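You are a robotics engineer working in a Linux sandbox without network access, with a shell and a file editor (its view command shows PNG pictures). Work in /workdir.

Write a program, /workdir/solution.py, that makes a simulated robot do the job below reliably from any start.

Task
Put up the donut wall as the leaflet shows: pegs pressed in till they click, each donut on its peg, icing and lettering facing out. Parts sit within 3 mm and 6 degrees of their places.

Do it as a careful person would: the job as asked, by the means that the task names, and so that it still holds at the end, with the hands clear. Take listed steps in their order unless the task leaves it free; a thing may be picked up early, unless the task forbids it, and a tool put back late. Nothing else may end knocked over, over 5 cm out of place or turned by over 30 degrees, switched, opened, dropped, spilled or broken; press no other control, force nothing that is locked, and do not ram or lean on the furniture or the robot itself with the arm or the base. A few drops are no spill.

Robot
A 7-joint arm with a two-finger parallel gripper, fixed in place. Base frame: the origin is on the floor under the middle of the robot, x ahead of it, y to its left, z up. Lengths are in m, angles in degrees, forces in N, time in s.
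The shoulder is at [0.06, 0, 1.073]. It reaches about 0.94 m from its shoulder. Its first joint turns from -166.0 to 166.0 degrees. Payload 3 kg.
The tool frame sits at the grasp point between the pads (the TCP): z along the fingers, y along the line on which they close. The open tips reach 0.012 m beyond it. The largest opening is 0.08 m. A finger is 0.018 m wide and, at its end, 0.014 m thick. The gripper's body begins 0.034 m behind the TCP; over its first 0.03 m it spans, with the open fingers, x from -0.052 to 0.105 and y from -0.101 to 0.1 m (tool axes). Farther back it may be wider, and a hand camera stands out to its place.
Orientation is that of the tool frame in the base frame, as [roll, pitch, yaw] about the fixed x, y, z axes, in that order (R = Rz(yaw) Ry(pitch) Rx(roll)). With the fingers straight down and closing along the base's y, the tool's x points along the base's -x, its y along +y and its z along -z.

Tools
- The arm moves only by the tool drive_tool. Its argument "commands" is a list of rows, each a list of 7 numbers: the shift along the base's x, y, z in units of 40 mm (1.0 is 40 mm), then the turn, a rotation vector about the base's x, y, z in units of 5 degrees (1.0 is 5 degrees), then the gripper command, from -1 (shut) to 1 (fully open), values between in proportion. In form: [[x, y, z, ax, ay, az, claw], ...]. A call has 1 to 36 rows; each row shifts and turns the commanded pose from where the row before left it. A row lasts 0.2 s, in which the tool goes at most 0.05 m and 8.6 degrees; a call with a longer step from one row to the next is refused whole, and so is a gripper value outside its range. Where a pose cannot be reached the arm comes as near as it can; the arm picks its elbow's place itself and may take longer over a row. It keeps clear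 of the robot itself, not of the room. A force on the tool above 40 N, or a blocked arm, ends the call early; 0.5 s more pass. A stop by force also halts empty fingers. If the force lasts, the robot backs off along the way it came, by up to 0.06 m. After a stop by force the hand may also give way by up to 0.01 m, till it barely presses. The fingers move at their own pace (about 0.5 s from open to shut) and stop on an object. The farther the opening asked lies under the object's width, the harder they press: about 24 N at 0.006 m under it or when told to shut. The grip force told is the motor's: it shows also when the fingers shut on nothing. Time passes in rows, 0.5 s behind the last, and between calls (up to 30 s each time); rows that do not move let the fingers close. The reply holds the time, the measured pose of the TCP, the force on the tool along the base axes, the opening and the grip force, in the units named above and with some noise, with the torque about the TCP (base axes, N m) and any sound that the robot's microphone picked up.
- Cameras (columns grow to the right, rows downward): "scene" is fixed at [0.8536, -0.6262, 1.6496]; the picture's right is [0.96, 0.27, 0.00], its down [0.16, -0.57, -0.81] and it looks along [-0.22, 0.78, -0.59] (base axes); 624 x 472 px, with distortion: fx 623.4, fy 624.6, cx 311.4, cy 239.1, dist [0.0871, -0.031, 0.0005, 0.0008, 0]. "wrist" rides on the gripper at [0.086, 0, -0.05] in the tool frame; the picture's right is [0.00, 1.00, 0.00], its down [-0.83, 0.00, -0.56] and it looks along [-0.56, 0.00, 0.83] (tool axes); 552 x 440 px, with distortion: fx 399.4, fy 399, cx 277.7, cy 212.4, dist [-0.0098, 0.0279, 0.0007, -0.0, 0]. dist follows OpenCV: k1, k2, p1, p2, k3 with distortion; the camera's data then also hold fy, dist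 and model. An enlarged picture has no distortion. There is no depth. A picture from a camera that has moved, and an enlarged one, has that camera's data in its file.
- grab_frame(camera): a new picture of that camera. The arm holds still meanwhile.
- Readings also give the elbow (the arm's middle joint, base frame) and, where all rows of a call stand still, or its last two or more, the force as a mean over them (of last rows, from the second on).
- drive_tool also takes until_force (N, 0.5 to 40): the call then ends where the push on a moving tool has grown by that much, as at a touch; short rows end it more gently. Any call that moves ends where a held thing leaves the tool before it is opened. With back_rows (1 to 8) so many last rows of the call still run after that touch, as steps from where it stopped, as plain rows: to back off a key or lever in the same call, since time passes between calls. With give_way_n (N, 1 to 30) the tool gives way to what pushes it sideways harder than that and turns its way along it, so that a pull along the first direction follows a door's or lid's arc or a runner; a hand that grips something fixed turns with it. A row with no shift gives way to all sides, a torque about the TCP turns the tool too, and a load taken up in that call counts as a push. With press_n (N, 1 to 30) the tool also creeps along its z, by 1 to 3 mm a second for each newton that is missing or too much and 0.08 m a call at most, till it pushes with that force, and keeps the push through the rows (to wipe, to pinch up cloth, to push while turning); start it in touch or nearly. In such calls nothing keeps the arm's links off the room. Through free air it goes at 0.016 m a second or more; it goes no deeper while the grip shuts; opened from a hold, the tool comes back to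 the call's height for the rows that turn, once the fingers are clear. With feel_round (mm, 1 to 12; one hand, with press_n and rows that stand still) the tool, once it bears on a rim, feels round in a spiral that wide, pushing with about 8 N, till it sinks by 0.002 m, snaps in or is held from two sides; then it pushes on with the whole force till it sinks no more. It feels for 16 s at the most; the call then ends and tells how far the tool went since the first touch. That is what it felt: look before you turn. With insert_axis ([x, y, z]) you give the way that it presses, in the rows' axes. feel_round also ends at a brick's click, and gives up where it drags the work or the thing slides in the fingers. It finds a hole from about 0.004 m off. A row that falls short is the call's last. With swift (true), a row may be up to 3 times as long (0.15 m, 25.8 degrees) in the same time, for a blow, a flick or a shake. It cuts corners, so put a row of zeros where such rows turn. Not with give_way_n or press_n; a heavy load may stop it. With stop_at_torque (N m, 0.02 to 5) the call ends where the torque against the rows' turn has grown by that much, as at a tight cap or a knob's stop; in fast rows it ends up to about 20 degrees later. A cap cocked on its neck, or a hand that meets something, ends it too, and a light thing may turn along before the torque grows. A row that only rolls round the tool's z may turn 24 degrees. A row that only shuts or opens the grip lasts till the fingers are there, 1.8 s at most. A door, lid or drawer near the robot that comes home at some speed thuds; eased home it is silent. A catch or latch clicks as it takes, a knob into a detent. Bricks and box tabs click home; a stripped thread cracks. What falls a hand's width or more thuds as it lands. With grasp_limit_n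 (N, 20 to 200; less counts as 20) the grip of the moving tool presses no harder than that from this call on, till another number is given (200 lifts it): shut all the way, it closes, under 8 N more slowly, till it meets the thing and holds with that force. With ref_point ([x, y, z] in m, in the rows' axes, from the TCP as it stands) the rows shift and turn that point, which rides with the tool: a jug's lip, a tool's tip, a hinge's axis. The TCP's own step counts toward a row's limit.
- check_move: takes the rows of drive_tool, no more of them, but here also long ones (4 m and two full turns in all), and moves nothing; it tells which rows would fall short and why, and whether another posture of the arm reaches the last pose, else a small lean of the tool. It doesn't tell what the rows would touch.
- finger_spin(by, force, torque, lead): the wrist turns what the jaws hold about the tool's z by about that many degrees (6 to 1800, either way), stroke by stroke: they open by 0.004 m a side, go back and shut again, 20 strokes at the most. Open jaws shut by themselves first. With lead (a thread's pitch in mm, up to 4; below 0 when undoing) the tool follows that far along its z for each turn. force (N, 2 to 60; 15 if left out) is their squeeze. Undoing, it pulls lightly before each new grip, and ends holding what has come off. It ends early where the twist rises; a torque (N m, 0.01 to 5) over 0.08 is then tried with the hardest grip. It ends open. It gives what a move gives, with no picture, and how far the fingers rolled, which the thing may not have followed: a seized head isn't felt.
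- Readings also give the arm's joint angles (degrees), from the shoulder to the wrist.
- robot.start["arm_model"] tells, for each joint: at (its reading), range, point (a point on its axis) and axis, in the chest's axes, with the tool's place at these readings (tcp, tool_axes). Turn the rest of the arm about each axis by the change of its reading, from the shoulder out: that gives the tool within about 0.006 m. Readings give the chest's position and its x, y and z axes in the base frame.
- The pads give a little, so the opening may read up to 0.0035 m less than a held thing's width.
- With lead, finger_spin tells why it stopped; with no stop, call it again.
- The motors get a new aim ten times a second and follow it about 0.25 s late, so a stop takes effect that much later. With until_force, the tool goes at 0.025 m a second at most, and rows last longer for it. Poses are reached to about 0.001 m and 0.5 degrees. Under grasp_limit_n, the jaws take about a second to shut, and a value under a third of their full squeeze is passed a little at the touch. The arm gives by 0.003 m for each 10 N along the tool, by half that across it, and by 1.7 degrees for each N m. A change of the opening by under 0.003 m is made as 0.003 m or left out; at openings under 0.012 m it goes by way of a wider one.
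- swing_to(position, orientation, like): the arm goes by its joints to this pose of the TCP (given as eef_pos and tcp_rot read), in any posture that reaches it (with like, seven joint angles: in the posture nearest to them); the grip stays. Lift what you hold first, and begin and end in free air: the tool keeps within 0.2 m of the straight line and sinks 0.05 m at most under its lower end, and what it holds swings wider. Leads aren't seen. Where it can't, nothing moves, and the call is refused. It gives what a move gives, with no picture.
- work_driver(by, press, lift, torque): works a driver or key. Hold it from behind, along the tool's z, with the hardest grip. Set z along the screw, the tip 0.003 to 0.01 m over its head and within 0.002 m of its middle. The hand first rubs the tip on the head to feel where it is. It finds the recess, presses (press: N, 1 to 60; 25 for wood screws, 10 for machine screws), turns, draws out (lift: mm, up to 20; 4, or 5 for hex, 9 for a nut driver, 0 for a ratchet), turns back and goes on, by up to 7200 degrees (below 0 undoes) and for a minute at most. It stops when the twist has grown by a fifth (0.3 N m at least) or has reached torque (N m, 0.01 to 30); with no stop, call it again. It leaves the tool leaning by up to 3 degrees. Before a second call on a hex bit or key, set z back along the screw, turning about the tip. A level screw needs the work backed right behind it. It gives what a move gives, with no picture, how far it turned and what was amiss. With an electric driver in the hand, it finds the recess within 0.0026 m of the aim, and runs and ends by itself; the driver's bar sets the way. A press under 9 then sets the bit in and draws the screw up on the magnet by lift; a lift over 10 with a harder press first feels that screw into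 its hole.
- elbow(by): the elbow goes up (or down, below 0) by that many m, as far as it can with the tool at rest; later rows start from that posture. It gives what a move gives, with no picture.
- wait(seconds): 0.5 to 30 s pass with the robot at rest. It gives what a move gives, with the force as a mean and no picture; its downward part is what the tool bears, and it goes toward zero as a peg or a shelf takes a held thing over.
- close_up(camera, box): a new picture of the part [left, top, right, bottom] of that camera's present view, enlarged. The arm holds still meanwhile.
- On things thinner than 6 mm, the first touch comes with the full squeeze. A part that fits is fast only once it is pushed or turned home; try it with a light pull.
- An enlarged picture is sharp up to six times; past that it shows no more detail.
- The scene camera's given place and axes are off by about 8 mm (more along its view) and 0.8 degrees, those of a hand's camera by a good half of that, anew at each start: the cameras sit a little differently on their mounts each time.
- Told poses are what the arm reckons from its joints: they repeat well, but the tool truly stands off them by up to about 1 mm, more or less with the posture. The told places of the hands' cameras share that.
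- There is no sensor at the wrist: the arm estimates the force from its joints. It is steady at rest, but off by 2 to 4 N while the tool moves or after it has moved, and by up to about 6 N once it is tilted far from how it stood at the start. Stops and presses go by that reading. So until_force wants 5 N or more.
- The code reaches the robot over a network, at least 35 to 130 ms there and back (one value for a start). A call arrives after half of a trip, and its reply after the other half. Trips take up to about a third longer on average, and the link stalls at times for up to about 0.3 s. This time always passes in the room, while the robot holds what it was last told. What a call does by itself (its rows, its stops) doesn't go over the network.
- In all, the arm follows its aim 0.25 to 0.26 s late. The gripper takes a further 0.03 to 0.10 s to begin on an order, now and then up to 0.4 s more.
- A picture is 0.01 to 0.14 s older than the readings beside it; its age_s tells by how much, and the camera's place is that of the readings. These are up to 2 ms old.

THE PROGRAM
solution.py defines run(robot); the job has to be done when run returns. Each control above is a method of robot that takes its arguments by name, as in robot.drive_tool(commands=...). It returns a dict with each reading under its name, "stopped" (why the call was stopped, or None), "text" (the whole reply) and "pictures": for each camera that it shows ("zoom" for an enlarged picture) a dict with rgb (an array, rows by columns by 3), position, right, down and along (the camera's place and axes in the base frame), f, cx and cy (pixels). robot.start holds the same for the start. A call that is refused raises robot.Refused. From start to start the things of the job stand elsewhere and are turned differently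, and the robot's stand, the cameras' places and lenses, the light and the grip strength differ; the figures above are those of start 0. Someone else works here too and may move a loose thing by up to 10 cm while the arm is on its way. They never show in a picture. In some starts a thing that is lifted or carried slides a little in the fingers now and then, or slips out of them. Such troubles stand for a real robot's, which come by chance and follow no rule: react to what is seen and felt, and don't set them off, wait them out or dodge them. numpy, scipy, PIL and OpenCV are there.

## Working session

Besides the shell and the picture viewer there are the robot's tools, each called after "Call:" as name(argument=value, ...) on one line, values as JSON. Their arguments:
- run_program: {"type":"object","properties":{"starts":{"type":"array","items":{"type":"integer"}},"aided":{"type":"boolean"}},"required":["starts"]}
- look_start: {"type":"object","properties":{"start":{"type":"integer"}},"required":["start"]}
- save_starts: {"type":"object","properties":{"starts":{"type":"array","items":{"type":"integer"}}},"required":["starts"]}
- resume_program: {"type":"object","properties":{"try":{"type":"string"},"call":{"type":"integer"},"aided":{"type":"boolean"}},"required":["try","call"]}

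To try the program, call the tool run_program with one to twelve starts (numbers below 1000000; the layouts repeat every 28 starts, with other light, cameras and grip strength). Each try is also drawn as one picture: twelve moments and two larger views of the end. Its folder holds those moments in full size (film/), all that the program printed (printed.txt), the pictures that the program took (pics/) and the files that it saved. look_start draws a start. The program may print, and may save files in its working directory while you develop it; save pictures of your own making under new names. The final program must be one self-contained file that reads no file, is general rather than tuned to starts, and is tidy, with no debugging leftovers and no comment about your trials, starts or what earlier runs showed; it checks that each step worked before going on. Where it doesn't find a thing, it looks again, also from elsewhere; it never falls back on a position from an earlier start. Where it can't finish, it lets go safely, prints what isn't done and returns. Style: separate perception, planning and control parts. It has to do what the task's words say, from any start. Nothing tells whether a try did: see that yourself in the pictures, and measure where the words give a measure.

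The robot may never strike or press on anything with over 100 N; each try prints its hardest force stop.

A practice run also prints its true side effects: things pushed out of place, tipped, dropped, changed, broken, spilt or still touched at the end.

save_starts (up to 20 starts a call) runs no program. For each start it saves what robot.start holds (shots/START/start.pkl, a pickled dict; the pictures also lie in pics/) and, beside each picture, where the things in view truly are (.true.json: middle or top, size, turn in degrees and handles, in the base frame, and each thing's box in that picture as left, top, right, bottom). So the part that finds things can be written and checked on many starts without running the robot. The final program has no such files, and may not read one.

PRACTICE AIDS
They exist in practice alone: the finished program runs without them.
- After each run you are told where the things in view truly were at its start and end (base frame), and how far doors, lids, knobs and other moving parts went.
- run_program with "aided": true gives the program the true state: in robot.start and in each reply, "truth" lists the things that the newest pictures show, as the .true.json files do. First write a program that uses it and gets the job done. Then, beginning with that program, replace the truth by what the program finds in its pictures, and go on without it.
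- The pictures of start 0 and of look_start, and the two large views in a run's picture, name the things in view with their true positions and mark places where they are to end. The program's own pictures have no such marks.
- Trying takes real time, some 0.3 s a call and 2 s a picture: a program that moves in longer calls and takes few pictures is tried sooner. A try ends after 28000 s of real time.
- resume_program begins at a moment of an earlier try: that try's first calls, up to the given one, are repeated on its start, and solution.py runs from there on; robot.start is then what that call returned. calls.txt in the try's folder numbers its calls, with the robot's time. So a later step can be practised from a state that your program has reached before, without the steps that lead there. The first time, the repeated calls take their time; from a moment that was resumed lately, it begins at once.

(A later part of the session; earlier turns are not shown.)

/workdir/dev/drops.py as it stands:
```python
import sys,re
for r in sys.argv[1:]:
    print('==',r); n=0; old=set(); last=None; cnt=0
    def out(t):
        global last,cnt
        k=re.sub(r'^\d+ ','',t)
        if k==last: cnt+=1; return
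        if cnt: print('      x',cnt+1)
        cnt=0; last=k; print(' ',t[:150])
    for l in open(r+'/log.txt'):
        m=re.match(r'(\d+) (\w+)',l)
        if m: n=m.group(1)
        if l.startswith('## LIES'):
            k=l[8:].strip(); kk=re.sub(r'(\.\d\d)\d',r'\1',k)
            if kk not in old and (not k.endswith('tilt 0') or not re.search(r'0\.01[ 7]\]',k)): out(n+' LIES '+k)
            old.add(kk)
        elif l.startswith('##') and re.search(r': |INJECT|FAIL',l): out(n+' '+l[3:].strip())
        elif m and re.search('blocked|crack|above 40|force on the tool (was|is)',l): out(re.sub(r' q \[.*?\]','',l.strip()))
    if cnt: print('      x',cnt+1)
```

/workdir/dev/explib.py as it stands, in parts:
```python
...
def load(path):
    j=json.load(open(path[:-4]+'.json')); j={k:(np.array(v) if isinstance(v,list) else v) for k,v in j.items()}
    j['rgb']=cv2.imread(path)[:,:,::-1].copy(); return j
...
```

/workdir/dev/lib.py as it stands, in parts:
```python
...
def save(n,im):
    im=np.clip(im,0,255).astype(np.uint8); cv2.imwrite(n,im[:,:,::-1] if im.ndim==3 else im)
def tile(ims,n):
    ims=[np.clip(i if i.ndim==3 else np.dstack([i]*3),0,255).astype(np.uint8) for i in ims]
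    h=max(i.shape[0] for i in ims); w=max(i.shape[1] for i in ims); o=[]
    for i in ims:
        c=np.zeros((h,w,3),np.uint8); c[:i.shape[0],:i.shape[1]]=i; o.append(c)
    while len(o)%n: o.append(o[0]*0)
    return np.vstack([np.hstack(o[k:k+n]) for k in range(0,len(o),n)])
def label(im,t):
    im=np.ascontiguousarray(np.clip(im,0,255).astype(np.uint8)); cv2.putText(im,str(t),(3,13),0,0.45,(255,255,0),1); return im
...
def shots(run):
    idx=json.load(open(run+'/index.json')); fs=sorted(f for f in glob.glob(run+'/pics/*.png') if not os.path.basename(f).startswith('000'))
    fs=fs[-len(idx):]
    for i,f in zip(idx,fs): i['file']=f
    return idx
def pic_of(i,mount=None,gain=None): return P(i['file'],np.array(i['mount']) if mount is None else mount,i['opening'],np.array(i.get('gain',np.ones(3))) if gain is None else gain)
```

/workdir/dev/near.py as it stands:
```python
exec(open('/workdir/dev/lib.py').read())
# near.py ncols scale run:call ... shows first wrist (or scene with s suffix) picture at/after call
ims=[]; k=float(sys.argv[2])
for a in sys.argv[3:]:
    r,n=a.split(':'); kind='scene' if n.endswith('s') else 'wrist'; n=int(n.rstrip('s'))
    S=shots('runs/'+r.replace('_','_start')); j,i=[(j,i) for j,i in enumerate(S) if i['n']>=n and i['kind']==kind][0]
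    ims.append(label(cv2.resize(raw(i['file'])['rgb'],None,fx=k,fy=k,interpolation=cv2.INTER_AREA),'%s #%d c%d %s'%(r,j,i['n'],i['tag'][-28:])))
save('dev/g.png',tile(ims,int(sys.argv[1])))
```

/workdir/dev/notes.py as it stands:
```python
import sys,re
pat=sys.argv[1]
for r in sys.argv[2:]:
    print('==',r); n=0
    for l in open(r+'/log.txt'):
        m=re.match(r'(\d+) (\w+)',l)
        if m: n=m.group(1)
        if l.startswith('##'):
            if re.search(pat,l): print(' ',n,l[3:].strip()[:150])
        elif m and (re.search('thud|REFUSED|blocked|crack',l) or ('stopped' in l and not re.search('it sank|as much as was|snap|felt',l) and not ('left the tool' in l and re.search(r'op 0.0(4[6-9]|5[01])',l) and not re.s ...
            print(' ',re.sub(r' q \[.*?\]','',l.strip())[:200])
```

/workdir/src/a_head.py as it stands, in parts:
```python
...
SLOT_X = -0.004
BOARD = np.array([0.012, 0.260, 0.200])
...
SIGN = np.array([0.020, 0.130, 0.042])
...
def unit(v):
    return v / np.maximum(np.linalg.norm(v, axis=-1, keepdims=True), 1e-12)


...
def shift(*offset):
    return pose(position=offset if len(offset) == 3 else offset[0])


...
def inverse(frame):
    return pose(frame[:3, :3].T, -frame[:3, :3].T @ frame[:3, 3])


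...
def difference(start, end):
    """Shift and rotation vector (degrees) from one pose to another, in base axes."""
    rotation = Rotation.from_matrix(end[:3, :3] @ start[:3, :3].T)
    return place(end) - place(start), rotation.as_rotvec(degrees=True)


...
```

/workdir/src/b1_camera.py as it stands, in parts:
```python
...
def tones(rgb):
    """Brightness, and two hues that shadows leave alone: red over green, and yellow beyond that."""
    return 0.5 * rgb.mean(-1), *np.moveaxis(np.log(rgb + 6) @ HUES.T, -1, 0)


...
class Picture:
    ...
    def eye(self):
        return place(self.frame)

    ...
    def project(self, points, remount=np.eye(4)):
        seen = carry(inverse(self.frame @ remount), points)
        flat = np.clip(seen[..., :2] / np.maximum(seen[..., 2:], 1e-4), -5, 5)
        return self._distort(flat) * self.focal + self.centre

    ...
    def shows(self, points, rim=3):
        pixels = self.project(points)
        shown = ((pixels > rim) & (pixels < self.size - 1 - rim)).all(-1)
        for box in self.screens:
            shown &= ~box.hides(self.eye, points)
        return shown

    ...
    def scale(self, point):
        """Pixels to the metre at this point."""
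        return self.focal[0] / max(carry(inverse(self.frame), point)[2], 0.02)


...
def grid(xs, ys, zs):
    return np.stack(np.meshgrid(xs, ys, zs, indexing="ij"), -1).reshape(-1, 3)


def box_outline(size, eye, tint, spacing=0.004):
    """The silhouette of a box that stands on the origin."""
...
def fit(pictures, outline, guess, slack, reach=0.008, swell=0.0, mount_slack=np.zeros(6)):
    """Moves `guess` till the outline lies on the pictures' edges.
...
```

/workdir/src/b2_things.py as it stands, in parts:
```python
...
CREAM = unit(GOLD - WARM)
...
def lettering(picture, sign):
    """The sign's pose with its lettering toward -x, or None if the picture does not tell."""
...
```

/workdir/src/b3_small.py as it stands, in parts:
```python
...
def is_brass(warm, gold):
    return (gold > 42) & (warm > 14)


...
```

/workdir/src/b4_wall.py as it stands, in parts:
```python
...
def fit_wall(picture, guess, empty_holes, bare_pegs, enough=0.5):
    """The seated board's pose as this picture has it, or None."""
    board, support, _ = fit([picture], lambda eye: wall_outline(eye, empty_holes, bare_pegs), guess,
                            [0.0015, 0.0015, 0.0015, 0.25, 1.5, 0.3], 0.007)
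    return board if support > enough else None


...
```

```bash
cd /workdir; python dev/drops.py runs/019* runs/021* runs/022* runs/023* | grep -v LIES | cut -c1-110 | grep -E "==|slipped|left the|INJECT|did not stay" | head -150
```

```text
== runs/019_start28
  290 hang_donut(2,): the thing slipped out of the fingers
== runs/019_start29
== runs/019_start30
  281 hang_donut(2,): the thing slipped out of the fingers
== runs/019_start31
  341 hang_donut(3,): the thing slipped out of the fingers
== runs/019_start32
== runs/019_start33
== runs/019_start34
  374 hang_donut(4,): the thing slipped out of the fingers
== runs/019_start35
== runs/019_start36
== runs/019_start37
== runs/021_start36
  344 hang_donut: it slipped out of the fingers
== runs/021_start37
  960 hang_donut: it slipped out of the fingers
== runs/021_start38
  319 hang_donut: it slipped out of the fingers
== runs/021_start39
== runs/021_start41
== runs/021_start42
== runs/021_start44
  255 hang_donut: it slipped out of the fingers
== runs/021_start47
== runs/021_start48
== runs/021_start53
== runs/022_start28
== runs/022_start29
== runs/022_start32
== runs/022_start33
== runs/022_start36
== runs/022_start37
== runs/022_start38
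== runs/022_start44
== runs/023_start29
  236 INJECT [-0.18   0.147  0.192] 0
  241 hang_donut: it slipped out of the fingers
  262 INJECT [-0.25  -0.403  0.101] 0
  267 hang_donut: it slipped out of the fingers
  289 INJECT [-0.213 -0.288  0.087] 0
  294 hang_donut: it slipped out of the fingers
  316 INJECT [-0.185 -0.073  0.135] 0
  321 hang_donut: it slipped out of the fingers
  358 INJECT [-0.237 -0.115  0.08 ] 0
  363 hang_donut: it slipped out of the fingers
  493 INJECT [-0.219  0.125  0.232] 0
  498 hang_donut: it slipped out of the fingers
== runs/023_start32
  148 press_peg: it slipped out of the fingers
  235 INJECT [-0.018 -0.281  0.145] 0
  240 hang_donut: it slipped out of the fingers
  297 INJECT [-0.215  0.168  0.124] 0
  302 hang_donut: it slipped out of the fingers
  364 INJECT [-0.209  0.028  0.089] 0
  369 hang_donut: it slipped out of the fingers
  391 INJECT [-0.107 -0.205  0.176] 0
  396 hang_donut: it slipped out of the fingers
== runs/023_start35
== runs/023_start36
  229 INJECT [-0.222 -0.249  0.115] 0
  234 hang_donut: it slipped out of the fingers
  262 INJECT [-0.204 -0.198  0.091] 0
  267 hang_donut: it slipped out of the fingers
  293 INJECT [-0.22  -0.193  0.091] 0
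  298 hang_donut: it slipped out of the fingers
  321 INJECT [-0.242 -0.234  0.104] 0
  326 hang_donut: it slipped out of the fingers
  354 hang_donut: it slipped out of the fingers
  380 INJECT [-0.191 -0.215  0.102] 0
  385 hang_donut: it slipped out of the fingers
  406 INJECT [-0.229 -0.038  0.096] 0
  411 hang_donut: it slipped out of the fingers
== runs/023_start37
  237 INJECT [-0.125 -0.232  0.212] 0
  242 hang_donut: it slipped out of the fingers
  268 INJECT [-0.178 -0.106  0.081] 0
  273 hang_donut: it slipped out of the fingers
  295 INJECT [-0.18  -0.249  0.154] 0
  300 hang_donut: it slipped out of the fingers
  326 INJECT [-0.206 -0.099  0.091] 0
  331 hang_donut: it slipped out of the fingers
  360 INJECT [-0.2   -0.118  0.088] 0
  365 hang_donut: it slipped out of the fingers
  391 INJECT [-0.127 -0.05   0.171] 0
  396 hang_donut: it slipped out of the fingers
  567 hang_donut: the donut has left the fingers
== runs/023_start39
  255 INJECT [-0.204  0.025  0.138] 0
  260 hang_donut: it slipped out of the fingers
  284 INJECT [-0.206 -0.319  0.094] 0
  289 hang_donut: it slipped out of the fingers
  314 INJECT [-0.124 -0.003  0.156] 0
  319 hang_donut: it slipped out of the fingers
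  340 INJECT [-0.22  -0.326  0.08 ] 0
  345 hang_donut: it slipped out of the fingers
  367 INJECT [-0.24  -0.174  0.114] 0
  372 hang_donut: it slipped out of the fingers
  394 INJECT [-0.245 -0.181  0.086] 0
  399 hang_donut: it slipped out of the fingers
== runs/023_start41
== runs/023_start47
== runs/023_start48
  36 ready_sign: it slipped out of the fingers
  278 INJECT [-0.186 -0.005  0.082] 0
  283 hang_donut: it slipped out of the fingers
  309 INJECT [-0.233  0.089  0.085] 0
  314 hang_donut: it slipped out of the fingers
  335 INJECT [-0.228 -0.061  0.103] 0
  340 hang_donut: it slipped out of the fingers
  397 INJECT [-0.128 -0.014  0.106] 0
  402 hang_donut: it slipped out of the fingers
  427 INJECT [-0.223 -0.293  0.092] 0
  432 hang_donut: it slipped out of the fingers
  462 INJECT [-0.124  0.012  0.127] 0
  467 hang_donut: it slipped out of the fingers
== runs/023_start53
```

```bash
cd /workdir; python dev/notes.py "peg in hand|sign seen|sign in hand|sign miss" runs/021* runs/023_start29 runs/023_start36 | cut -c1-420; python - <<'E'
exec(open('dev/lib.py').read())
for r in ['runs/023_start36']:
    for j,i in enumerate(shots(r)): 
        if 'sign' in i['tag'] or 'inspect' in i['tag']: print(j,i['n'],i['tag'])
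E
```

```text
== runs/021_start36
  123 sign in hand False
  127 sign miss [ 0.7 -0.5  0.2]
  127 sign miss [ 0.7 -0.5  0.2]
  131 sign seen False
  148 peg in hand [ 1.1 -0.8  0. ]
  168 peg in hand [ 1.2 -0.3  0. ]
  193 peg in hand [ 1.  -0.9  0. ]
  215 peg in hand [ 1.7 -0.1  0. ]
  236 peg in hand [ 0.9 -0.3  0. ]
  256 peg in hand [ 2.2 -0.1  0. ]
  340 drive_tool  t 488 p [0.3944, -0.126, 0.7594] F [0.1, 0.9, 0.1] op 0.0449 g 4.7 stopped in row 1: the held thing left the tool; the commanded pose is
  343 swing_to  t 492 p [0.5301, 0.1062, 0.9886] F [0.5, 4.1, 0.9] op 0.0476 g 0.0  ['heard: thud']
  510 sign seen False
  583 drive_tool  t 824 p [0.6014, -0.0635, 0.7528] F [0.6, 1.9, 0.6] op 0.0472 g 0.0 stopped in row 1: the held thing left the tool; the commanded pose is
  586 drive_tool  t 825 p [0.6011, -0.0633, 0.7565] F [0.2, 1.0, 0.2] op 0.0433 g 3.3 stopped in row 1: the held thing left the tool; the commanded pose is
  607 sign seen False
== runs/021_start37
  74 sign in hand False
  77 sign miss [0.4 0.1 0.1]
  77 sign miss [0.4 0.1 0.1]
  82 sign seen False
  98 peg in hand [-0.5 -1.1  0. ]
  119 peg in hand [-0.5 -0.2  0. ]
  139 peg in hand [-1.1 -0.1  0. ]
  160 peg in hand [-0.6  0.2  0. ]
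  182 peg in hand [-0.5 -0.7  0. ]
  202 peg in hand [-1.4 -0.4  0. ]
  259 drive_tool  t 404 p [0.6953, 0.2755, 0.7608] F [1.8, -0.7, -0.7] op 0.0470 g 0.2 stopped in row 1: the held thing left the tool; the commanded pose is
  262 drive_tool  t 406 p [0.6953, 0.2755, 0.7608] F [1.8, -0.7, -0.7] op 0.0444 g 3.4 stopped in row 1: the held thing left the tool; the commanded pose is
  918 sign seen False
  956 drive_tool  t 1070 p [0.4258, 0.3976, 0.7551] F [0.6, -0.8, 2.9] op 0.0414 g 11.9 stopped in row 1: the held thing left the tool; the commanded pose is
  1290 sign seen False
== runs/021_start38
  67 sign in hand False
  71 sign miss [ 1.2  0.3 15.5]
  72 sign miss [ 1.9 -1.5 -0.2]
  76 sign seen False
  94 peg in hand [ 0.3 -0.4  0. ]
  115 peg in hand [ 1.1 -0.4  0. ]
  138 peg in hand [ 1.3 -0.   0. ]
  160 peg in hand [ 0.3 -0.7  0. ]
  183 peg in hand [ 1.2 -0.2  0. ]
  204 peg in hand [-0.1 -0.5  0. ]
  318 swing_to  t 463 p [0.4484, 0.2474, 0.9827] F [1.1, 3.8, -2.7] op 0.0461 g 0.1  ['heard: thud']
  424 sign seen False
  469 drive_tool  t 657 p [0.4518, 0.3821, 0.9039] F [1.2, 6.9, -0.9] op 0.0444 g 2.6 stopped in row 1: the held thing left the tool; the commanded pose is
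  486 drive_tool  t 680 p [0.3336, 0.5037, 0.8292] F [1.2, 5.4, -2.8] op 0.0420 g 17.6 stopped in row 1: the held thing left the tool; the commanded pose is
  531 sign seen False
== runs/021_start39
== runs/021_start41
== runs/021_start42
  78 sign in hand False
  81 sign miss [-0.2  0.4 -0.3]
  81 sign miss [-0.2  0.4 -0.3]
  85 sign seen [array([-0.0001,  0.0001, -0.0004]), array([ 0.9627, -0.1255,  1.0429])]
  103 peg in hand [-0.3 -0.5  0. ]
  125 peg in hand [-0.  -0.9  0. ]
  147 peg in hand [-0.5 -0.3  0. ]
  172 peg in hand [-0.8 -0.2  0. ]
  196 peg in hand [-0.  -0.1  0. ]
  216 peg in hand [ 1.4 -0.4  0. ]
  404 sign seen False
  445 sign seen False
== runs/021_start44
  60 sign in hand False
  63 sign miss [ 0.6  0.9 -0.2]
  63 sign miss [ 0.6  0.9 -0.2]
  68 sign seen [array([ 0.    , -0.0012, -0.0005]), array([ 0.149 , -0.0119,  0.1296])]
  85 peg in hand [0.8 0.4 0. ]
  106 peg in hand [0.9 0.1 0. ]
  130 peg in hand [0.7 0.6 0. ]
  152 REFUSED swing_to it found no way there; nothing moved
  157 peg in hand [0.7 0.5 0. ]
  178 peg in hand [0.6 0.8 0. ]
  202 peg in hand [0.4 0.7 0. ]
  250 drive_tool  t 372 p [0.4524, 0.0129, 0.7592] F [0.5, 0.2, -1.8] op 0.0468 g 0.3 stopped in row 1: the held thing left the tool; the commanded pose is
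  252 drive_tool  t 373 p [0.4524, 0.0128, 0.7645] F [-2.0, 0.6, -2.2] op 0.0468 g 0.0 stopped in row 2: the held thing left the tool; the commanded pose is
  254 drive_tool  t 375 p [0.4524, 0.0127, 0.7791] F [-0.5, 1.7, -1.9] op 0.0464 g 0.1 stopped in row 3: the held thing left the tool; the commanded pose is
  274 drive_tool  t 401 p [0.5338, 0.0847, 0.7898] F [-1.4, 0.9, -2.1] op 0.0464 g 0.0 stopped in row 4: the held thing left the tool; the commanded pose is
  292 drive_tool  t 424 p [0.4543, 0.0142, 0.7588] F [-1.0, 1.5, -0.8] op 0.0464 g 0.3 stopped in row 1: the held thing left the tool; the commanded pose is
  293 drive_tool  t 426 p [0.4543, 0.0141, 0.7588] F [-1.1, 1.6, -0.6] op 0.0392 g 14.2 stopped in row 1: the held thing left the tool; the commanded pose is
  314 drive_tool  t 447 p [0.5354, 0.0847, 0.7623] F [0.2, 0.0, -1.8] op 0.0456 g 4.4 stopped in row 1: the held thing left the tool; the commanded pose is
  338 drive_tool  t 481 p [0.3815, 0.1548, 0.7549] F [0.3, 1.1, -1.1] op 0.0468 g 0.0 stopped in row 1: the held thing left the tool; the commanded pose is
  341 drive_tool  t 482 p [0.3814, 0.1548, 0.7567] F [-0.2, -0.1, -0.5] op 0.0432 g 0.1 stopped in row 1: the held thing left the tool; the commanded pose is
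  398 drive_tool  t 561 p [0.7024, 0.1444, 0.7604] F [-0.8, 0.8, -1.1] op 0.0448 g 2.6 stopped in row 1: the held thing left the tool; the commanded pose is
  417 drive_tool  t 584 p [0.7024, 0.1451, 0.7608] F [0.2, 0.4, -2.1] op 0.0452 g 3.8 stopped in row 1: the held thing left the tool; the commanded pose is
  473 drive_tool  t 676 p [0.4618, 0.0094, 0.7585] F [-0.7, 0.3, -1.6] op 0.0468 g 0.1 stopped in row 1: the held thing left the tool; the commanded pose is
  474 drive_tool  t 677 p [0.4617, 0.0093, 0.7585] F [-0.3, 0.9, -1.9] op 0.0424 g 3.7 stopped in row 1: the held thing left the tool; the commanded pose is
  494 sign seen False
  504 drive_tool  t 719 p [0.5199, 0.2381, 0.8288] F [-4.6, 3.7, 2.4] op 0.0428 g 1.9 stopped in row 1: the held thing left the tool; the commanded pose is
  522 sign seen False
== runs/021_start47
  252 peg in hand [-0.7 -0.9  0. ]
  272 peg in hand [-1.6  0.1  0. ]
== runs/021_start48
== runs/021_start53
== runs/023_start29
  76 sign in hand False
  78 sign miss [-0.   0.4 -0.3]
  78 sign miss [-0.   0.4 -0.3]
  82 sign seen False
  99 peg in hand [-1.7 -0.   0. ]
  120 peg in hand [ 0.9 -0.   0. ]
  142 peg in hand [6.1 0.2 0. ]
  163 peg in hand [-1.2 -0.4  0. ]
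  185 peg in hand [-1.7 -0.3  0. ]
  208 peg in hand [ 0.6 -0.3  0. ]
  632 sign seen False
  844 sign seen False
== runs/023_start36
  64 sign in hand False
  66 sign miss [ 0.2 -0.7  0. ]
  66 sign miss [ 0.2 -0.7  0. ]
  70 sign seen False
  87 peg in hand [ 1.2 -1.   0. ]
  95 peg in hand [ 1.3 -0.9  0. ]
  117 peg in hand [ 1.5 -0.6  0. ]
  138 peg in hand [ 0.8 -0.4  0. ]
  159 peg in hand [ 1.8 -0.6  0. ]
  180 peg in hand [ 1.3 -0.4  0. ]
  200 peg in hand [ 2.  -0.5  0. ]
  378 drive_tool  t 536 p [0.4338, -0.0728, 0.7637] F [0.1, 0.9, -0.1] op 0.0542 g 0.1 stopped in row 2: the held thing left the tool; the commanded pose is
  438 REFUSED swing_to it found no way there; nothing moved
  440 REFUSED swing_to it found no way there; nothing moved
  442 REFUSED swing_to it found no way there; nothing moved
  560 drive_tool {'grasp_limit_n': 20} t 764 p [0.4362, 0.22, 0.7535] F [0.3, 1.5, -0.5] op 0.0507 g 0.1 stopped in row 1: the held thing left the tool; the commanded pose is
  609 sign seen False
  717 sign seen False
8 21 ready_sign>find_the_sign>survey>view
9 24 ready_sign>find_the_sign>view
14 53 put_up_sign>find_the_sign>view
15 55 put_up_sign>take_sign
16 64 put_up_sign
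17 70 put_up_sign>wall_views>view
143 605 inspect>wall_views>view
144 607 inspect>wall_views>view
145 609 inspect>wall_views>view
173 713 inspect>wall_views>view
174 715 inspect>wall_views>view
175 717 inspect>wall_views>view
```

```bash
cd /workdir; python dev/near.py 3 0.9 023_36:64 023_36:70 023_36:605 023_36:607 023_36:609 023_29:82
```

```text
(no output)
```

View /workdir/dev/g.png

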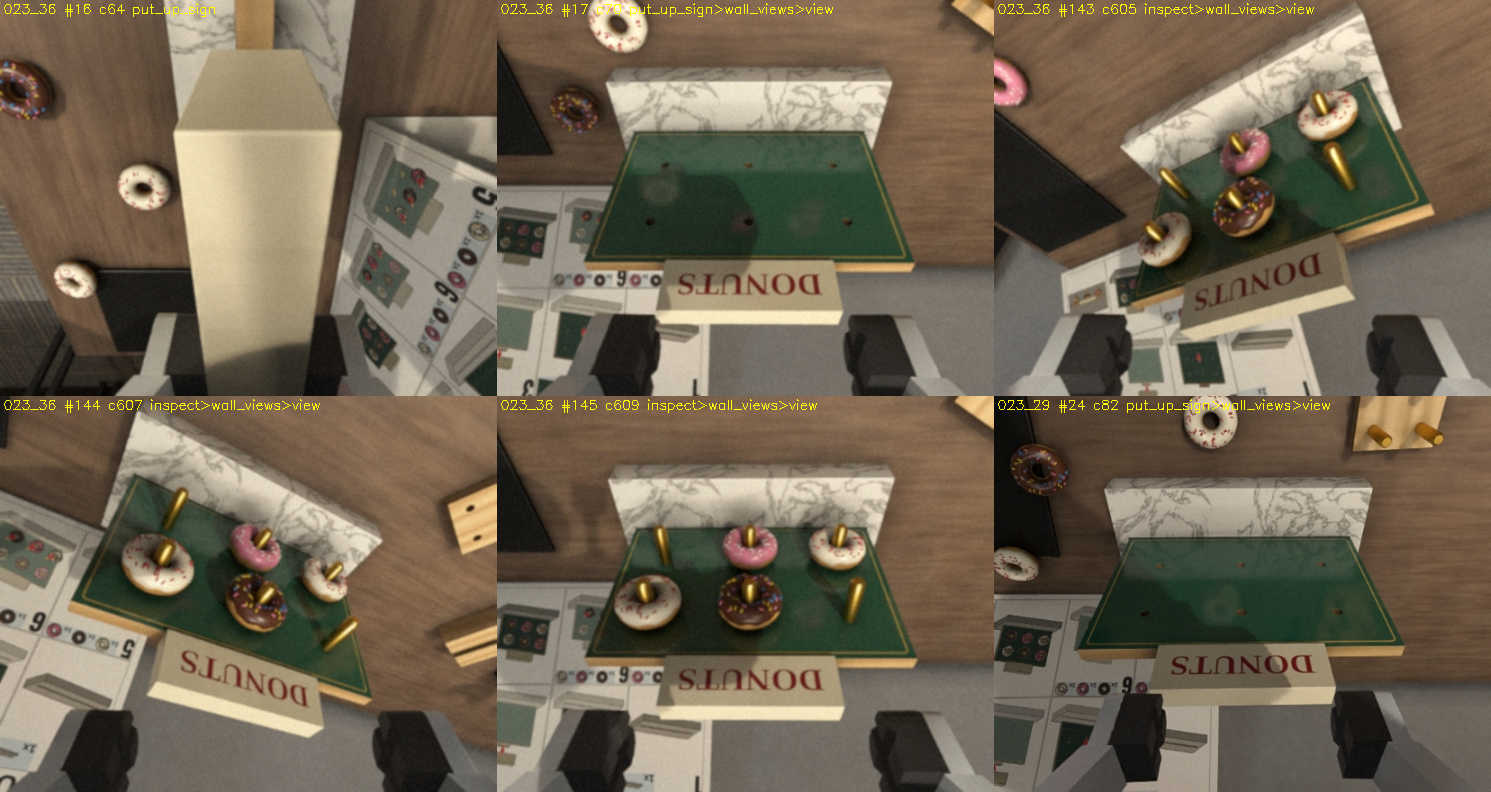

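```bash
cd /workdir; cat > dev/t61.py <<'E'
exec(open('/workdir/dev/lib.py').read())
ims=[]
def so(eye,tint): return box_outline(SIGN,eye,tint)
for r in sorted(glob.glob('runs/02[13]_*')):
    if not os.path.exists(r+'/state.json'): continue
    foot=np.array(json.load(open(r+'/state.json'))['foot']); seat=foot@shift(SLOT_X,0,0.008)
    S=[i for i in shots(r) if 'wall_views' in i['tag']][:4]
    for i in S:
        p=pic_of(i); b=fit_wall(p,seat,range(6) if 'sign' in i['tag'] else (),(),0.3)
        if b is None: print('no wall'); continue
        home=b@shift(0,0,BOARD[2]); o=''
        for tint in (CREAM,None):
            s,sup,_=fit([p],lambda e:so(e,tint),home,[0.001,0.004,0.008,4,1,1],0.008,swell=1.0)
            w,t=difference(np.eye(4),inverse(home)@s); o+=' | %.2f %s %s'%(sup,(w*1000).round(1),t.round(1))
        f=lettering(p,home)
        print(r[5:],i['tag'][:8],o,None if f is None else f[:,0]@home[:,0]>0)
E
python dev/t61.py | head -70
```

```text
021_start36 put_up_s  | 0.38 [-0.4 -0.3  1.8] [ 0.2 -0.1 -0.2] | 0.99 [-0.1  0.4  0.6] [-0.1 -0.  -0.2] True
021_start36 true_up>  | 0.23 [-0.2  1.3  0.2] [ 0.9  0.3 -0.4] | 0.94 [-0.4  0.7  0.5] [0.1 0.6 0.2] True
021_start36 true_up>  | 0.40 [0.1 0.9 1.6] [-0.1  0.2  0.2] | 0.98 [-0.5  0.3  0.8] [0. 0. 0.] True
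021_start36 true_up>  | 0.41 [-0.5  0.5  1.5] [-0.2 -0.4 -0. ] | 0.97 [-0.1  0.5  0.6] [0.1 0.3 0.2] True
no wall
no wall
no wall
no wall
021_start38 put_up_s  | 0.61 [ 0.2  0.1 -0.8] [-0.2  0.2 -0.6] | 0.98 [-0.6  0.3  0.5] [-0.1 -0.1 -0.1] True
021_start38 true_up>  | 0.26 [0.1 0.1 0.6] [-0.2  0.   0.3] | 0.95 [-0.1  0.4 -0. ] [-0.   0.3 -0.1] True
021_start38 true_up>  | 0.48 [-0.2  1.   0.5] [-0.2 -0.2 -0.2] | 0.98 [-0.7  0.4  0.6] [ 0.1 -0.1  0.1] True
021_start38 true_up>  | 0.52 [ 0.2  0.3 -0.3] [0.4 0.1 0.1] | 0.97 [-0.5  0.2  0.3] [-0.1 -0.1 -0.4] True
021_start42 put_up_s  | 0.70 [-0.   0.  -0.5] [ 1.  -0.1  1.1] | 1.00 [ 0.  -0.   0.5] [-0.1  0.  -0.2] True
021_start42 true_up>  | 0.29 [0.1 0.1 0.4] [0.6 0.1 0.1] | 0.95 [0.1 0.1 0.3] [-0.1  0.2 -0.2] True
021_start42 true_up>  | 0.46 [ 0.7  1.6 -0. ] [-0.3  0.3 -1. ] | 0.98 [-0.2  0.   0.7] [ 0.1 -0.  -0.2] True
021_start42 true_up>  | 0.77 [ 0.9 -0.1 -1.2] [0.5 0.5 0.5] | 0.99 [-0.4  0.   0.5] [ 0.   0.1 -0.1] True
021_start44 put_up_s  | 0.67 [ 0.  -1.2 -0.5] [ 0.2 -0.   0.1] | 0.99 [-0.1 -0.3  0.6] [ 0.1 -0.2  0. ] True
021_start44 true_up>  | 0.27 [ 0.3 -0.6 -0.6] [0.5 0.2 1. ] | 0.98 [ 0.1 -0.2  0.2] [-0.2  0.1 -0.1] True
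021_start44 true_up>  | 0.33 [ 0.1 -0.2  0.4] [ 0.   0.  -0.1] | 0.99 [-0.1 -0.4  0.4] [0.1 0.  0.1] True
021_start44 true_up>  | 0.47 [-0.8 -2.   0.2] [ 0.  -0.4 -0. ] | 0.98 [-0.1 -0.5  0.5] [-0.  -0.1 -0.1] True
021_start47 true_up>  | 0.36 [ 0.1 -0.1 -1. ] [0.  0.2 0. ] | 0.51 [0.4 0.2 3.4] [0.4 0.4 0.6] False
021_start47 true_up>  | 0.36 [-0.  -0.6 -0.7] [ 0.2 -0.1  0.2] | 0.38 [ 0.  -0.6  3. ] [-0.  -0.  -0.1] False
021_start47 true_up>  | 0.35 [-0.2 -1.5 -0.8] [ 0.1 -0.1  0. ] | 0.44 [-0.2 -1.5  2.7] [ 0.  -0.2  0.1] False
021_start47 true_up>  | 0.39 [-0.1  1.   0. ] [-0.2  0.1 -0.1] | 0.54 [0.2 1.4 3.7] [ 0.3 -0.2  0.4] False
023_start29 put_up_s  | 0.10 [-0.4 -0.1 -2.9] [ 0.8 -0.2 -0.4] | 1.00 [-0.6 -0.4  0.4] [-0.1 -0.3 -0.1] True
023_start29 inspect>  | 0.27 [ 0.1 -0.5  0.6] [-0.1  0.2 -0. ] | 0.97 [ 0.  -0.5  0.1] [-0.2  0.2 -0.2] True
023_start29 inspect>  | 0.18 [-0.1  0.7 -2.8] [ 3.8  0.1 -0.2] | 0.98 [-0.2 -0.4  0.3] [0.1 0.1 0.1] True
023_start29 inspect>  | 0.17 [-0.3  0.4 -2.8] [ 2.3  0.  -0.2] | 1.00 [-0.7 -0.4  0.8] [-0.1 -0.3 -0.2] True
023_start32 put_up_s  | 0.27 [0.  0.7 0.8] [-0.6 -0.1 -0.2] | 1.00 [-0.1  0.5  0.5] [-0.2 -0.1 -0. ] True
023_start32 inspect>  | 0.12 [0.  0.7 0.4] [0.2 0.1 0.1] | 0.99 [-0.2  0.7  0.4] [-0.   0.2  0.2] True
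023_start32 inspect>  | 0.37 [-0.1  0.6  0.5] [ 0.  -0.1 -0. ] | 0.98 [-0.4  0.4  0.6] [0.1 0.1 0.3] True
023_start32 inspect>  | 0.26 [-0.3  0.5  0.7] [-0.1 -0.3  0.1] | 1.00 [-0.3  0.4  0.6] [-0.1 -0.2  0.2] True
023_start36 put_up_s  | 0.37 [-0.4  0.9  2.3] [ 0.  -0.2 -0.1] | 0.99 [0.2 0.6 0.5] [-0.1  0.1 -0.2] True
023_start36 inspect>  | 0.18 [-0.3  1.1 -4.8] [-1.4 -0.1  0.2] | 0.89 [-0.2  0.7  0.6] [0.2 0.5 0.3] True
023_start36 inspect>  | 0.39 [-0.  -0.5  2.1] [-0.  -0.5  0.5] | 0.97 [-0.4  0.2  0.9] [0.1 0.  0. ] True
023_start36 inspect>  | 0.20 [ 0.1  1.3 -3.6] [ 2.9  0.2 -0. ] | 0.97 [0.1 0.4 0.6] [-0.1  0.1 -0.3] True
023_start37 put_up_s  | 0.00 [0. 0. 0.] [0. 0. 0.] | 1.00 [-0.1 -0.  -6.3] [-0.2 -0.   0. ] None
023_start37 inspect>  | 0.43 [0.4 4.3 5. ] [-1.9  0.1  0.3] | 0.88 [0.6 7.8 3.5] [-3.2  0.3 -0.5] False
no wall
no wall
023_start39 put_up_s  | 0.40 [-0.2 -0.1  0.3] [-0.  -0.4 -0.6] | 0.99 [-0.6 -0.4  0.7] [ 0.1 -0.5 -0.2] True
023_start39 inspect>  | 0.36 [-0.3 -4.7 -0.5] [0.4 0.  0.4] | 0.97 [-0.1 -0.4  0.2] [-0.1 -0.  -0.2] True
023_start39 inspect>  | 0.36 [-0.1  0.   0.2] [ 0.  -0.1 -0.4] | 0.96 [-0.3 -0.4  0.3] [0.1 0.  0.1] True
023_start39 inspect>  | 0.57 [ 0.7  0.1 -1.4] [-0.   0.5 -0.2] | 1.00 [-0.4 -0.5  0.4] [ 0.1 -0.3  0.1] True
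023_start48 inspect>  | 0.40 [-0.2 -5.3 -0.5] [ 0.  -0.3  0. ] | 0.53 [-0.5 -2.6  3.8] [-0.2 -0.8 -0.1] False
023_start48 inspect>  | 0.44 [ 0.1 -1.1 -0.8] [0.2 0.  0.3] | 0.42 [0.  0.3 0.8] [ 3.5 -0.1 -0.3] False
023_start48 inspect>  | 0.42 [-0.3 -5.6 -0.4] [-0.1 -0.2 -0. ] | 0.46 [-0.5 -4.8  2.8] [ 0.2 -0.2  0.3] False
023_start48 inspect>  | 0.40 [-0.3 -3.9  0.3] [-0.3 -0.2 -0.3] | 0.56 [0.7 1.7 2.9] [0.3 0.8 0.6] False
```

```bash
cd /workdir; python dev/score.py runs/023_start37 runs/021_start37; python dev/notes.py "wall |board seen" runs/023_start37 | cut -c1-100 | head -40; python dev/near.py 3 0.9 023_37:82 023_37:566 023_37:640 023_32:150 023_32:150s 023_48:37
```

```text
023_start37 foot moved 0.2 | board [-1. -1. -0.] tilt 90 | sign [-1. -1. -0.] t0
     [0 NO DONUT] [ p92 d92 y-2 out0.0 z-2.0] [ p92 d92 y8 out-0.7 z-2.0] [ p91 d91 y-1 out-1.4 z-3.0] [4 NO DONUT] [5 NO DONUT]
021_start37 foot moved 0.3 | board [-2. -0. -0.] tilt 91 | sign [-3. -0. -0.] t1
     [ p92 d92 y0 out-0.7 z-2.0] [ p94 d94 y3 out-1.4 z-3.0] [ p93 d93 y-3 out-0.7 z-3.0] [3 NO DONUT] [ p91 d91 y0 out-1.4 z-2.0] [ p92 d91 y-1 out-1.4 z-2.0]
== runs/023_start37
  41 board seen [-125.4  405.3    0. ] [ 0.   0.  91.7]
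  65 board seen [-0.4 -1.  -0.2] [ 0.   0.1 -0. ]
  83 wall [ 0.8 -0.9 -1.7] [-0.   0.2 -0. ]
  99 wall [ 0.1 -1.6 -0.6] [-0.1  0.2 -0.1]
  119 wall [ 0.5 -1.5 -1.4] [0.  0.  0.1]
  142 wall [ 0.4 -1.5 -1.3] [-0.  -0.1  0.1]
  163 wall [-1.1 -1.1  0. ] [0.3 0.9 0.3]
  187 wall [-0.7 -1.1  0.2] [0.3 0.3 0.3]
  208 wall [-1.1 -1.6  0.3] [-0.1  0.5 -0.1]
  422 wall [ 0.4 -1.5 -0.9] [-0.  -0.5 -0.1]
  456 wall [ 0.6 -1.2 -0.7] [-0.1 -0.6 -0. ]
  487 wall [-0.7 -1.6  0.2] [-0.1  0.3 -0.1]
  656 REFUSED swing_to it found no way there; nothing moved
  674 wall [ 0.4 -1.1 -1.2] [ 0.  -0.2  0.1]
  676 wall [ 0.6 -0.7 -0.9] [-0.  -0.2 -0.1]
  678 wall [ 0.6 -1.  -1.4] [-0.1 -0.1 -0. ]
  746 REFUSED swing_to it found no way there; nothing moved
  752 REFUSED swing_to it found no way there; nothing moved
  917 REFUSED swing_to it found no way there; nothing moved
  1090 wall [ 0.1 -1.2 -1. ] [ 0.1 -0.2  0.1]
  1092 wall [ 0.4 -0.6 -1. ] [-0.  -0.2 -0.1]
  1094 wall [ 0.2 -0.9 -1.5] [-0.1 -0.1 -0. ]
  1099 wall [ 0.2 -1.  -0.7] [ 0.  -0.3 -0.2]
  1100 drive_tool  t 1873 p [0.5731, 0.433, 0.8961] F [-1.0, -3.6, -3.1] op 0.0655 g 0.1  ['heard: t
  1263 wall [ 0.2 -1.4 -1.1] [ 0.  -0.2  0. ]
  1265 wall [ 0.3 -0.7 -1.1] [-0.  -0.2 -0.1]
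  1267 wall [ 0.6 -0.9 -1.5] [-0.  -0.2  0. ]
```

View /workdir/dev/g.png

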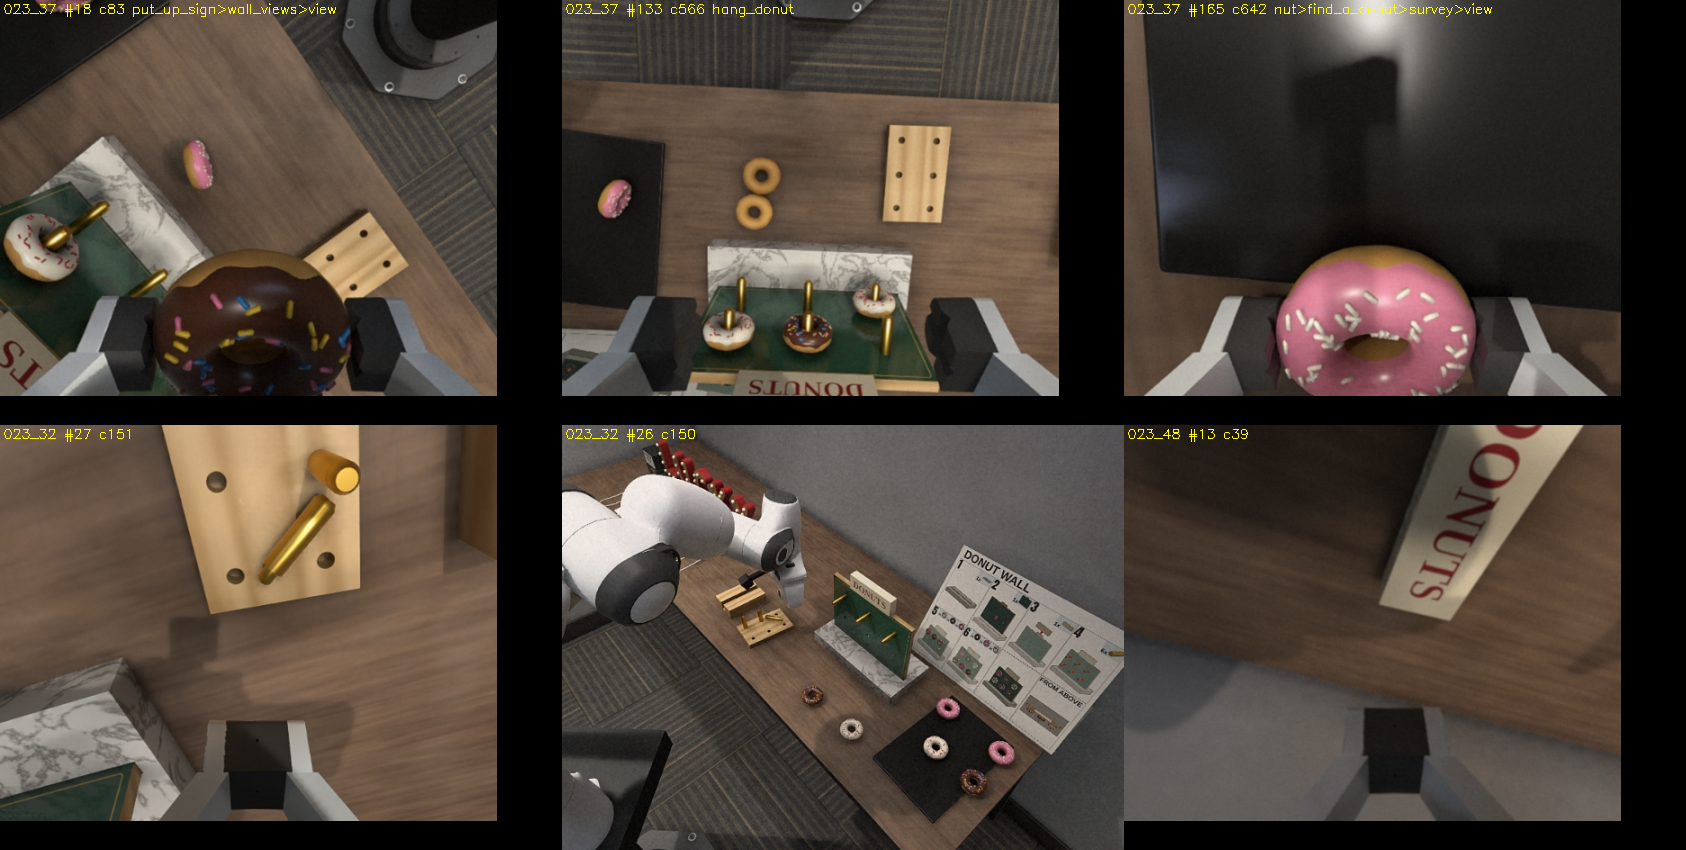

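```bash
cd /workdir; ls runs/023_start37/pics | grep png | sed -n '1,4p;100,130p' | tr '\n' ' '; ls runs/023_start37/pics | grep -c png; python -c "
import json; print(len(json.load(open('runs/023_start37/index.json'))))"; cat dev/sub.py; python - <<'E'
exec(open('dev/lib.py').read())
S=shots('runs/023_start32')
for t in S[26]['truth']: print(t)
E
```

```text
000_scene.png 000_wrist.png 003_wrist.png 006_wrist.png 1202_wrist.png 1204_wrist.png 1206_wrist.png 1209_wrist.png 1212_wrist.png 1215_wrist.png 1218_wrist.png 1221_wrist.png 1223_wrist.png 1226_wrist.png 1229_wrist.png 1232_wrist.png 1235_wrist.png 1237_wrist.png 1239_wrist.png 123_wrist.png 1242_wrist.png 1245_wrist.png 1248_wrist.png 1251_wrist.png 1253_wrist.png 1255_wrist.png 1258_wrist.png 1261_wrist.png 1264_wrist.png 1267_wrist.png 1269_wrist.png 1271_wrist.png 1274_wrist.png 1278_wrist.png 1281_wrist.png 408
406
def sub(f,a,b):
    f='/workdir/src/'+f; s=open(f).read(); assert s.count(a)>=1,(f,a); open(f,'w').write(s.replace(a,b,1))
{'name': 'peg board', 'centre': [0.626, 0.464, 0.856], 'size': [0.26, 0.216, 0.012], 'yaw': -45.0, 'tilt': 90, 'foot_top_z': [0.748, 0.964]}
{'name': 'donut sign', 'centre': [0.626, 0.464, 0.969], 'size': [0.13, 0.02, 0.042], 'yaw': -45.0, 'tilt': 0, 'foot_top_z': [0.948, 0.99]}
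{'name': 'pink ring donut', 'centre': [0.922, 0.195, 0.757], 'size': [0.054, 0.054, 0.021], 'yaw': 101.0, 'tilt': 0, 'foot_top_z': [0.747, 0.768]}
{'name': 'brown ring donut', 'centre': [0.492, 0.322, 0.75], 'size': [0.054, 0.054, 0.021], 'yaw': -128.0, 'tilt': 0, 'foot_top_z': [0.74, 0.761]}
{'name': 'white ring donut', 'centre': [0.592, 0.235, 0.75], 'size': [0.054, 0.054, 0.021], 'yaw': 162.0, 'tilt': 0, 'foot_top_z': [0.74, 0.761]}
{'name': 'white ring donut', 'centre': [0.781, 0.198, 0.757], 'size': [0.054, 0.054, 0.021], 'yaw': 153.0, 'tilt': 0, 'foot_top_z': [0.747, 0.768]}
{'name': 'pink ring donut', 'centre': [0.819, 0.301, 0.757], 'size': [0.054, 0.054, 0.021], 'yaw': -97.0, 'tilt': 0, 'foot_top_z': [0.747, 0.768]}
{'name': 'brown ring donut', 'centre': [0.852, 0.124, 0.757], 'size': [0.054, 0.054, 0.021], 'yaw': 146.0, 'tilt': 0, 'foot_top_z': [0.747, 0.768]}
{'name': 'donut peg', 'centre': [0.284, 0.537, 0.773], 'size': [0.012, 0.012, 0.051], 'yaw': -53.0, 'tilt': 0, 'foot_top_z': [0.747, 0.798]}
{'name': 'donut peg', 'centre': [0.322, 0.566, 0.773], 'size': [0.012, 0.012, 0.051], 'yaw': -53.0, 'tilt': 0, 'foot_top_z': [0.747, 0.798]}
{'name': 'donut peg', 'centre': [0.358, 0.573, 0.762], 'size': [0.012, 0.012, 0.051], 'yaw': -99.0, 'tilt': 90, 'foot_top_z': [0.754, 0.771]}
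{'name': 'donut peg', 'centre': [0.67, 0.388, 0.906], 'size': [0.012, 0.012, 0.051], 'yaw': -159.0, 'tilt': 90, 'foot_top_z': [0.9, 0.912]}
{'name': 'donut peg', 'centre': [0.61, 0.448, 0.906], 'size': [0.012, 0.012, 0.051], 'yaw': -46.0, 'tilt': 91, 'foot_top_z': [0.897, 0.915]}
{'name': 'donut peg', 'centre': [0.55, 0.508, 0.906], 'size': [0.012, 0.012, 0.051], 'yaw': 135.0, 'tilt': 91, 'foot_top_z': [0.897, 0.914]}
{'name': 'peg holder', 'centre': [0.336, 0.547, 0.748], 'size': [0.084, 0.136, 0.016], 'yaw': -53.0, 'tilt': 0, 'foot_top_z': [0.74, 0.756]}
{'name': 'board holder', 'centre': [0.248, 0.651, 0.757], 'size': [0.08, 0.12, 0.035], 'yaw': -48.0, 'tilt': 0, 'foot_top_z': [0.74, 0.775]}
```

```bash
cd /workdir; python - <<'E'
s=open('dev/lib.py').read()
s=s.replace("fs=sorted(f for f in glob.glob(run+'/pics/*.png') if not os.path.basename(f).startswith('000'))","fs=sorted((f for f in glob.glob(run+'/pics/*.png') if not os.path.basename(f).startswith('000')),key=lambda f:int(os.path.basename(f).split('_')[0]))")
open('dev/lib.py','w').write(s)
E
cat > dev/t62.py <<'E'
exec(open('/workdir/dev/lib.py').read())
# list odd donuts and the pictures that show them
import collections
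D=collections.OrderedDict()
for r in sorted(glob.glob('runs/02[123]_*'))+sorted(glob.glob('runs/019_*')):
    if not os.path.exists(r+'/index.json'): continue
    for j,i in enumerate(shots(r)):
        if i['kind']!='wrist': continue
        for t in i['truth']:
            odd=('ring' in t['name'] and t['tilt']>20 or 'donut peg' in t['name'] and t['tilt']>20 or 'sign' in t['name'] and t['tilt']>20) and t['centre'][2]<0.80
            if odd:
                j_=json.load(open(i['file'][:-4]+'.json')); d=np.linalg.norm(np.array(j_['position'])-t['centre'])
                if d>0.125: D.setdefault((r[5:],t['name'][:9],tuple(np.round(t['centre'],2)),int(round(t['tilt']/10))),[]).append((j,round(d,2),t))
for k,v in D.items():
    if len(v)>2: print(k[0],k[1],v[0][2]['centre'],v[0][2]['tilt'],v[0][2]['yaw'],len(v),[(j,float(d)) for j,d,_ in v if d<0.36][:7])
pickle.dump(D,open('dev/odd.pkl','wb'))
E
python dev/t62.py
```

```text
023_start29 pink ring [0.578, 0.402, 0.767] 90 -45.0 185 [(44, 0.32), (46, 0.32), (56, 0.35), (64, 0.25), (65, 0.27), (66, 0.25), (67, 0.26)]
023_start29 pink ring [0.608, 0.297, 0.75] 180 7.0 163 [(67, 0.24), (69, 0.24), (72, 0.16), (73, 0.16), (74, 0.16), (75, 0.16), (77, 0.21)]
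023_start32 donut peg [0.358, 0.573, 0.762] 90 -99.0 101 [(27, 0.17), (28, 0.27), (29, 0.18), (31, 0.17), (32, 0.31), (33, 0.27), (34, 0.27)]
023_start32 pink ring [0.852, 0.32, 0.757] 180 107.0 94 [(44, 0.19), (46, 0.19), (48, 0.15), (50, 0.21), (61, 0.15), (62, 0.15), (64, 0.15)]
023_start32 brown rin [0.644, 0.212, 0.75] 180 152.0 48 [(84, 0.15), (103, 0.2), (104, 0.17), (105, 0.18), (106, 0.15), (110, 0.16), (111, 0.16)]
023_start36 pink ring [0.39, -0.089, 0.763] 46 -129.0 6 [(39, 0.19), (41, 0.19), (43, 0.16), (44, 0.15), (45, 0.14)]
023_start36 pink ring [0.371, -0.094, 0.761] 38 -57.0 6 [(64, 0.14), (66, 0.14), (68, 0.15), (69, 0.15), (70, 0.14)]
023_start37 pink ring [0.655, 0.252, 0.774] 90 23.0 116 [(54, 0.23), (56, 0.23), (58, 0.29), (67, 0.29), (76, 0.29), (82, 0.32), (83, 0.33)]
023_start37 pink ring [0.496, 0.307, 0.759] 27 -54.0 7 [(62, 0.16), (64, 0.16), (67, 0.16), (68, 0.16), (69, 0.14)]
023_start37 pink ring [0.494, 0.306, 0.758] 24 -54.0 6 [(72, 0.16), (74, 0.16), (76, 0.16), (77, 0.16), (78, 0.14)]
023_start37 pink ring [0.511, 0.4, 0.767] 90 111.0 101 [(80, 0.24), (83, 0.22), (84, 0.25), (85, 0.23), (90, 0.22), (91, 0.17), (92, 0.19)]
023_start37 pink ring [0.654, 0.252, 0.773] 90 25.0 205 [(211, 0.15), (212, 0.13), (213, 0.15), (214, 0.14), (215, 0.15), (217, 0.14), (219, 0.27)]
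023_start37 brown rin [0.534, 0.396, 0.75] 180 -65.0 61 [(344, 0.23), (345, 0.23), (347, 0.19), (348, 0.18), (350, 0.16), (351, 0.16), (353, 0.19)]
023_start37 pink ring [0.49, 0.365, 0.75] 180 -166.0 49 [(347, 0.15), (348, 0.15), (350, 0.14), (353, 0.16), (354, 0.16), (356, 0.14), (359, 0.16)]
023_start39 pink ring [0.46, 0.408, 0.75] 180 180.0 123 [(61, 0.24), (63, 0.24), (64, 0.3), (73, 0.29), (74, 0.3), (75, 0.28), (76, 0.26)]
023_start48 donut sig [0.461, 0.708, 0.75] 90 51.0 184 [(13, 0.16), (14, 0.16), (15, 0.22), (49, 0.33), (55, 0.34), (60, 0.34), (90, 0.34)]
023_start48 brown rin [0.528, 0.332, 0.767] 90 -37.0 66 [(98, 0.19), (100, 0.19), (102, 0.25), (106, 0.3), (108, 0.3), (110, 0.19), (111, 0.33)]
023_start48 brown rin [0.457, 0.389, 0.766] 90 159.0 12 [(133, 0.35), (134, 0.32), (139, 0.29), (148, 0.28), (149, 0.26)]
019_start29 donut peg [0.485, 0.445, 0.746] 90 133.0 74 [(22, 0.25), (23, 0.18), (24, 0.14), (25, 0.26), (26, 0.27), (27, 0.15), (29, 0.3)]
019_start29 pink ring [0.458, 0.505, 0.779] 72 -148.0 47 [(51, 0.23), (53, 0.31), (58, 0.26), (59, 0.25), (60, 0.26), (61, 0.28), (62, 0.2)]
```

```bash
cd /workdir; cat > dev/t63.py <<'E'
exec(open('/workdir/dev/lib.py').read())
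D=pickle.load(open('dev/odd.pkl','rb')); ims=[]; SH={}
for k,v in D.items():
    if len(v)<10: continue
    S=SH.setdefault(k[0],shots('runs/'+k[0])); n=0
    for j,d,t in sorted(v,key=lambda x:abs(x[1]-0.2)):
        p=pic_of(S[j]); c=np.array(t['centre'])
        if not p.shows(c+grid([-.025,.025],[-.025,.025],[0])).all() or unit(p.eye-c)[2]<0.6: continue
        u=p.project(c); s=p.scale(c)*(0.09 if 'sig' in k[1] else 0.045)
        M=np.float32([[80/s,0,80-u[0]*80/s],[0,80/s,80-u[1]*80/s]]); im=cv2.warpAffine(p.rgb,M,(160,160),flags=cv2.INTER_CUBIC).clip(0,255)
        l,w,g=tones(cv2.GaussianBlur(im,(0,0),1))
        m=np.zeros((160,160,3)); m[(g>14)&(w>12)]=(200,150,0); m[is_brass(w,g)]=(255,255,0); m[(g<-8)&(w>12)]=(120,60,30); m[(g<-30)&(w>12)]=(255,100,200); m[(g>3)&(g<20)&(w<11)&(l>14)]=(200,200,200)
        ims.append(np.vstack([label(im,'%s #%d'%(k[0][:3]+k[0][-2:],j)),m,np.dstack([np.clip(w*4,0,255)]*3),np.dstack([np.clip(g*2+60,0,255)]*3)])[:320]); n+=1
        if n==2: break
save('dev/g.png',tile(ims,10))
E
python dev/t63.py
```

```text
(no output)
```

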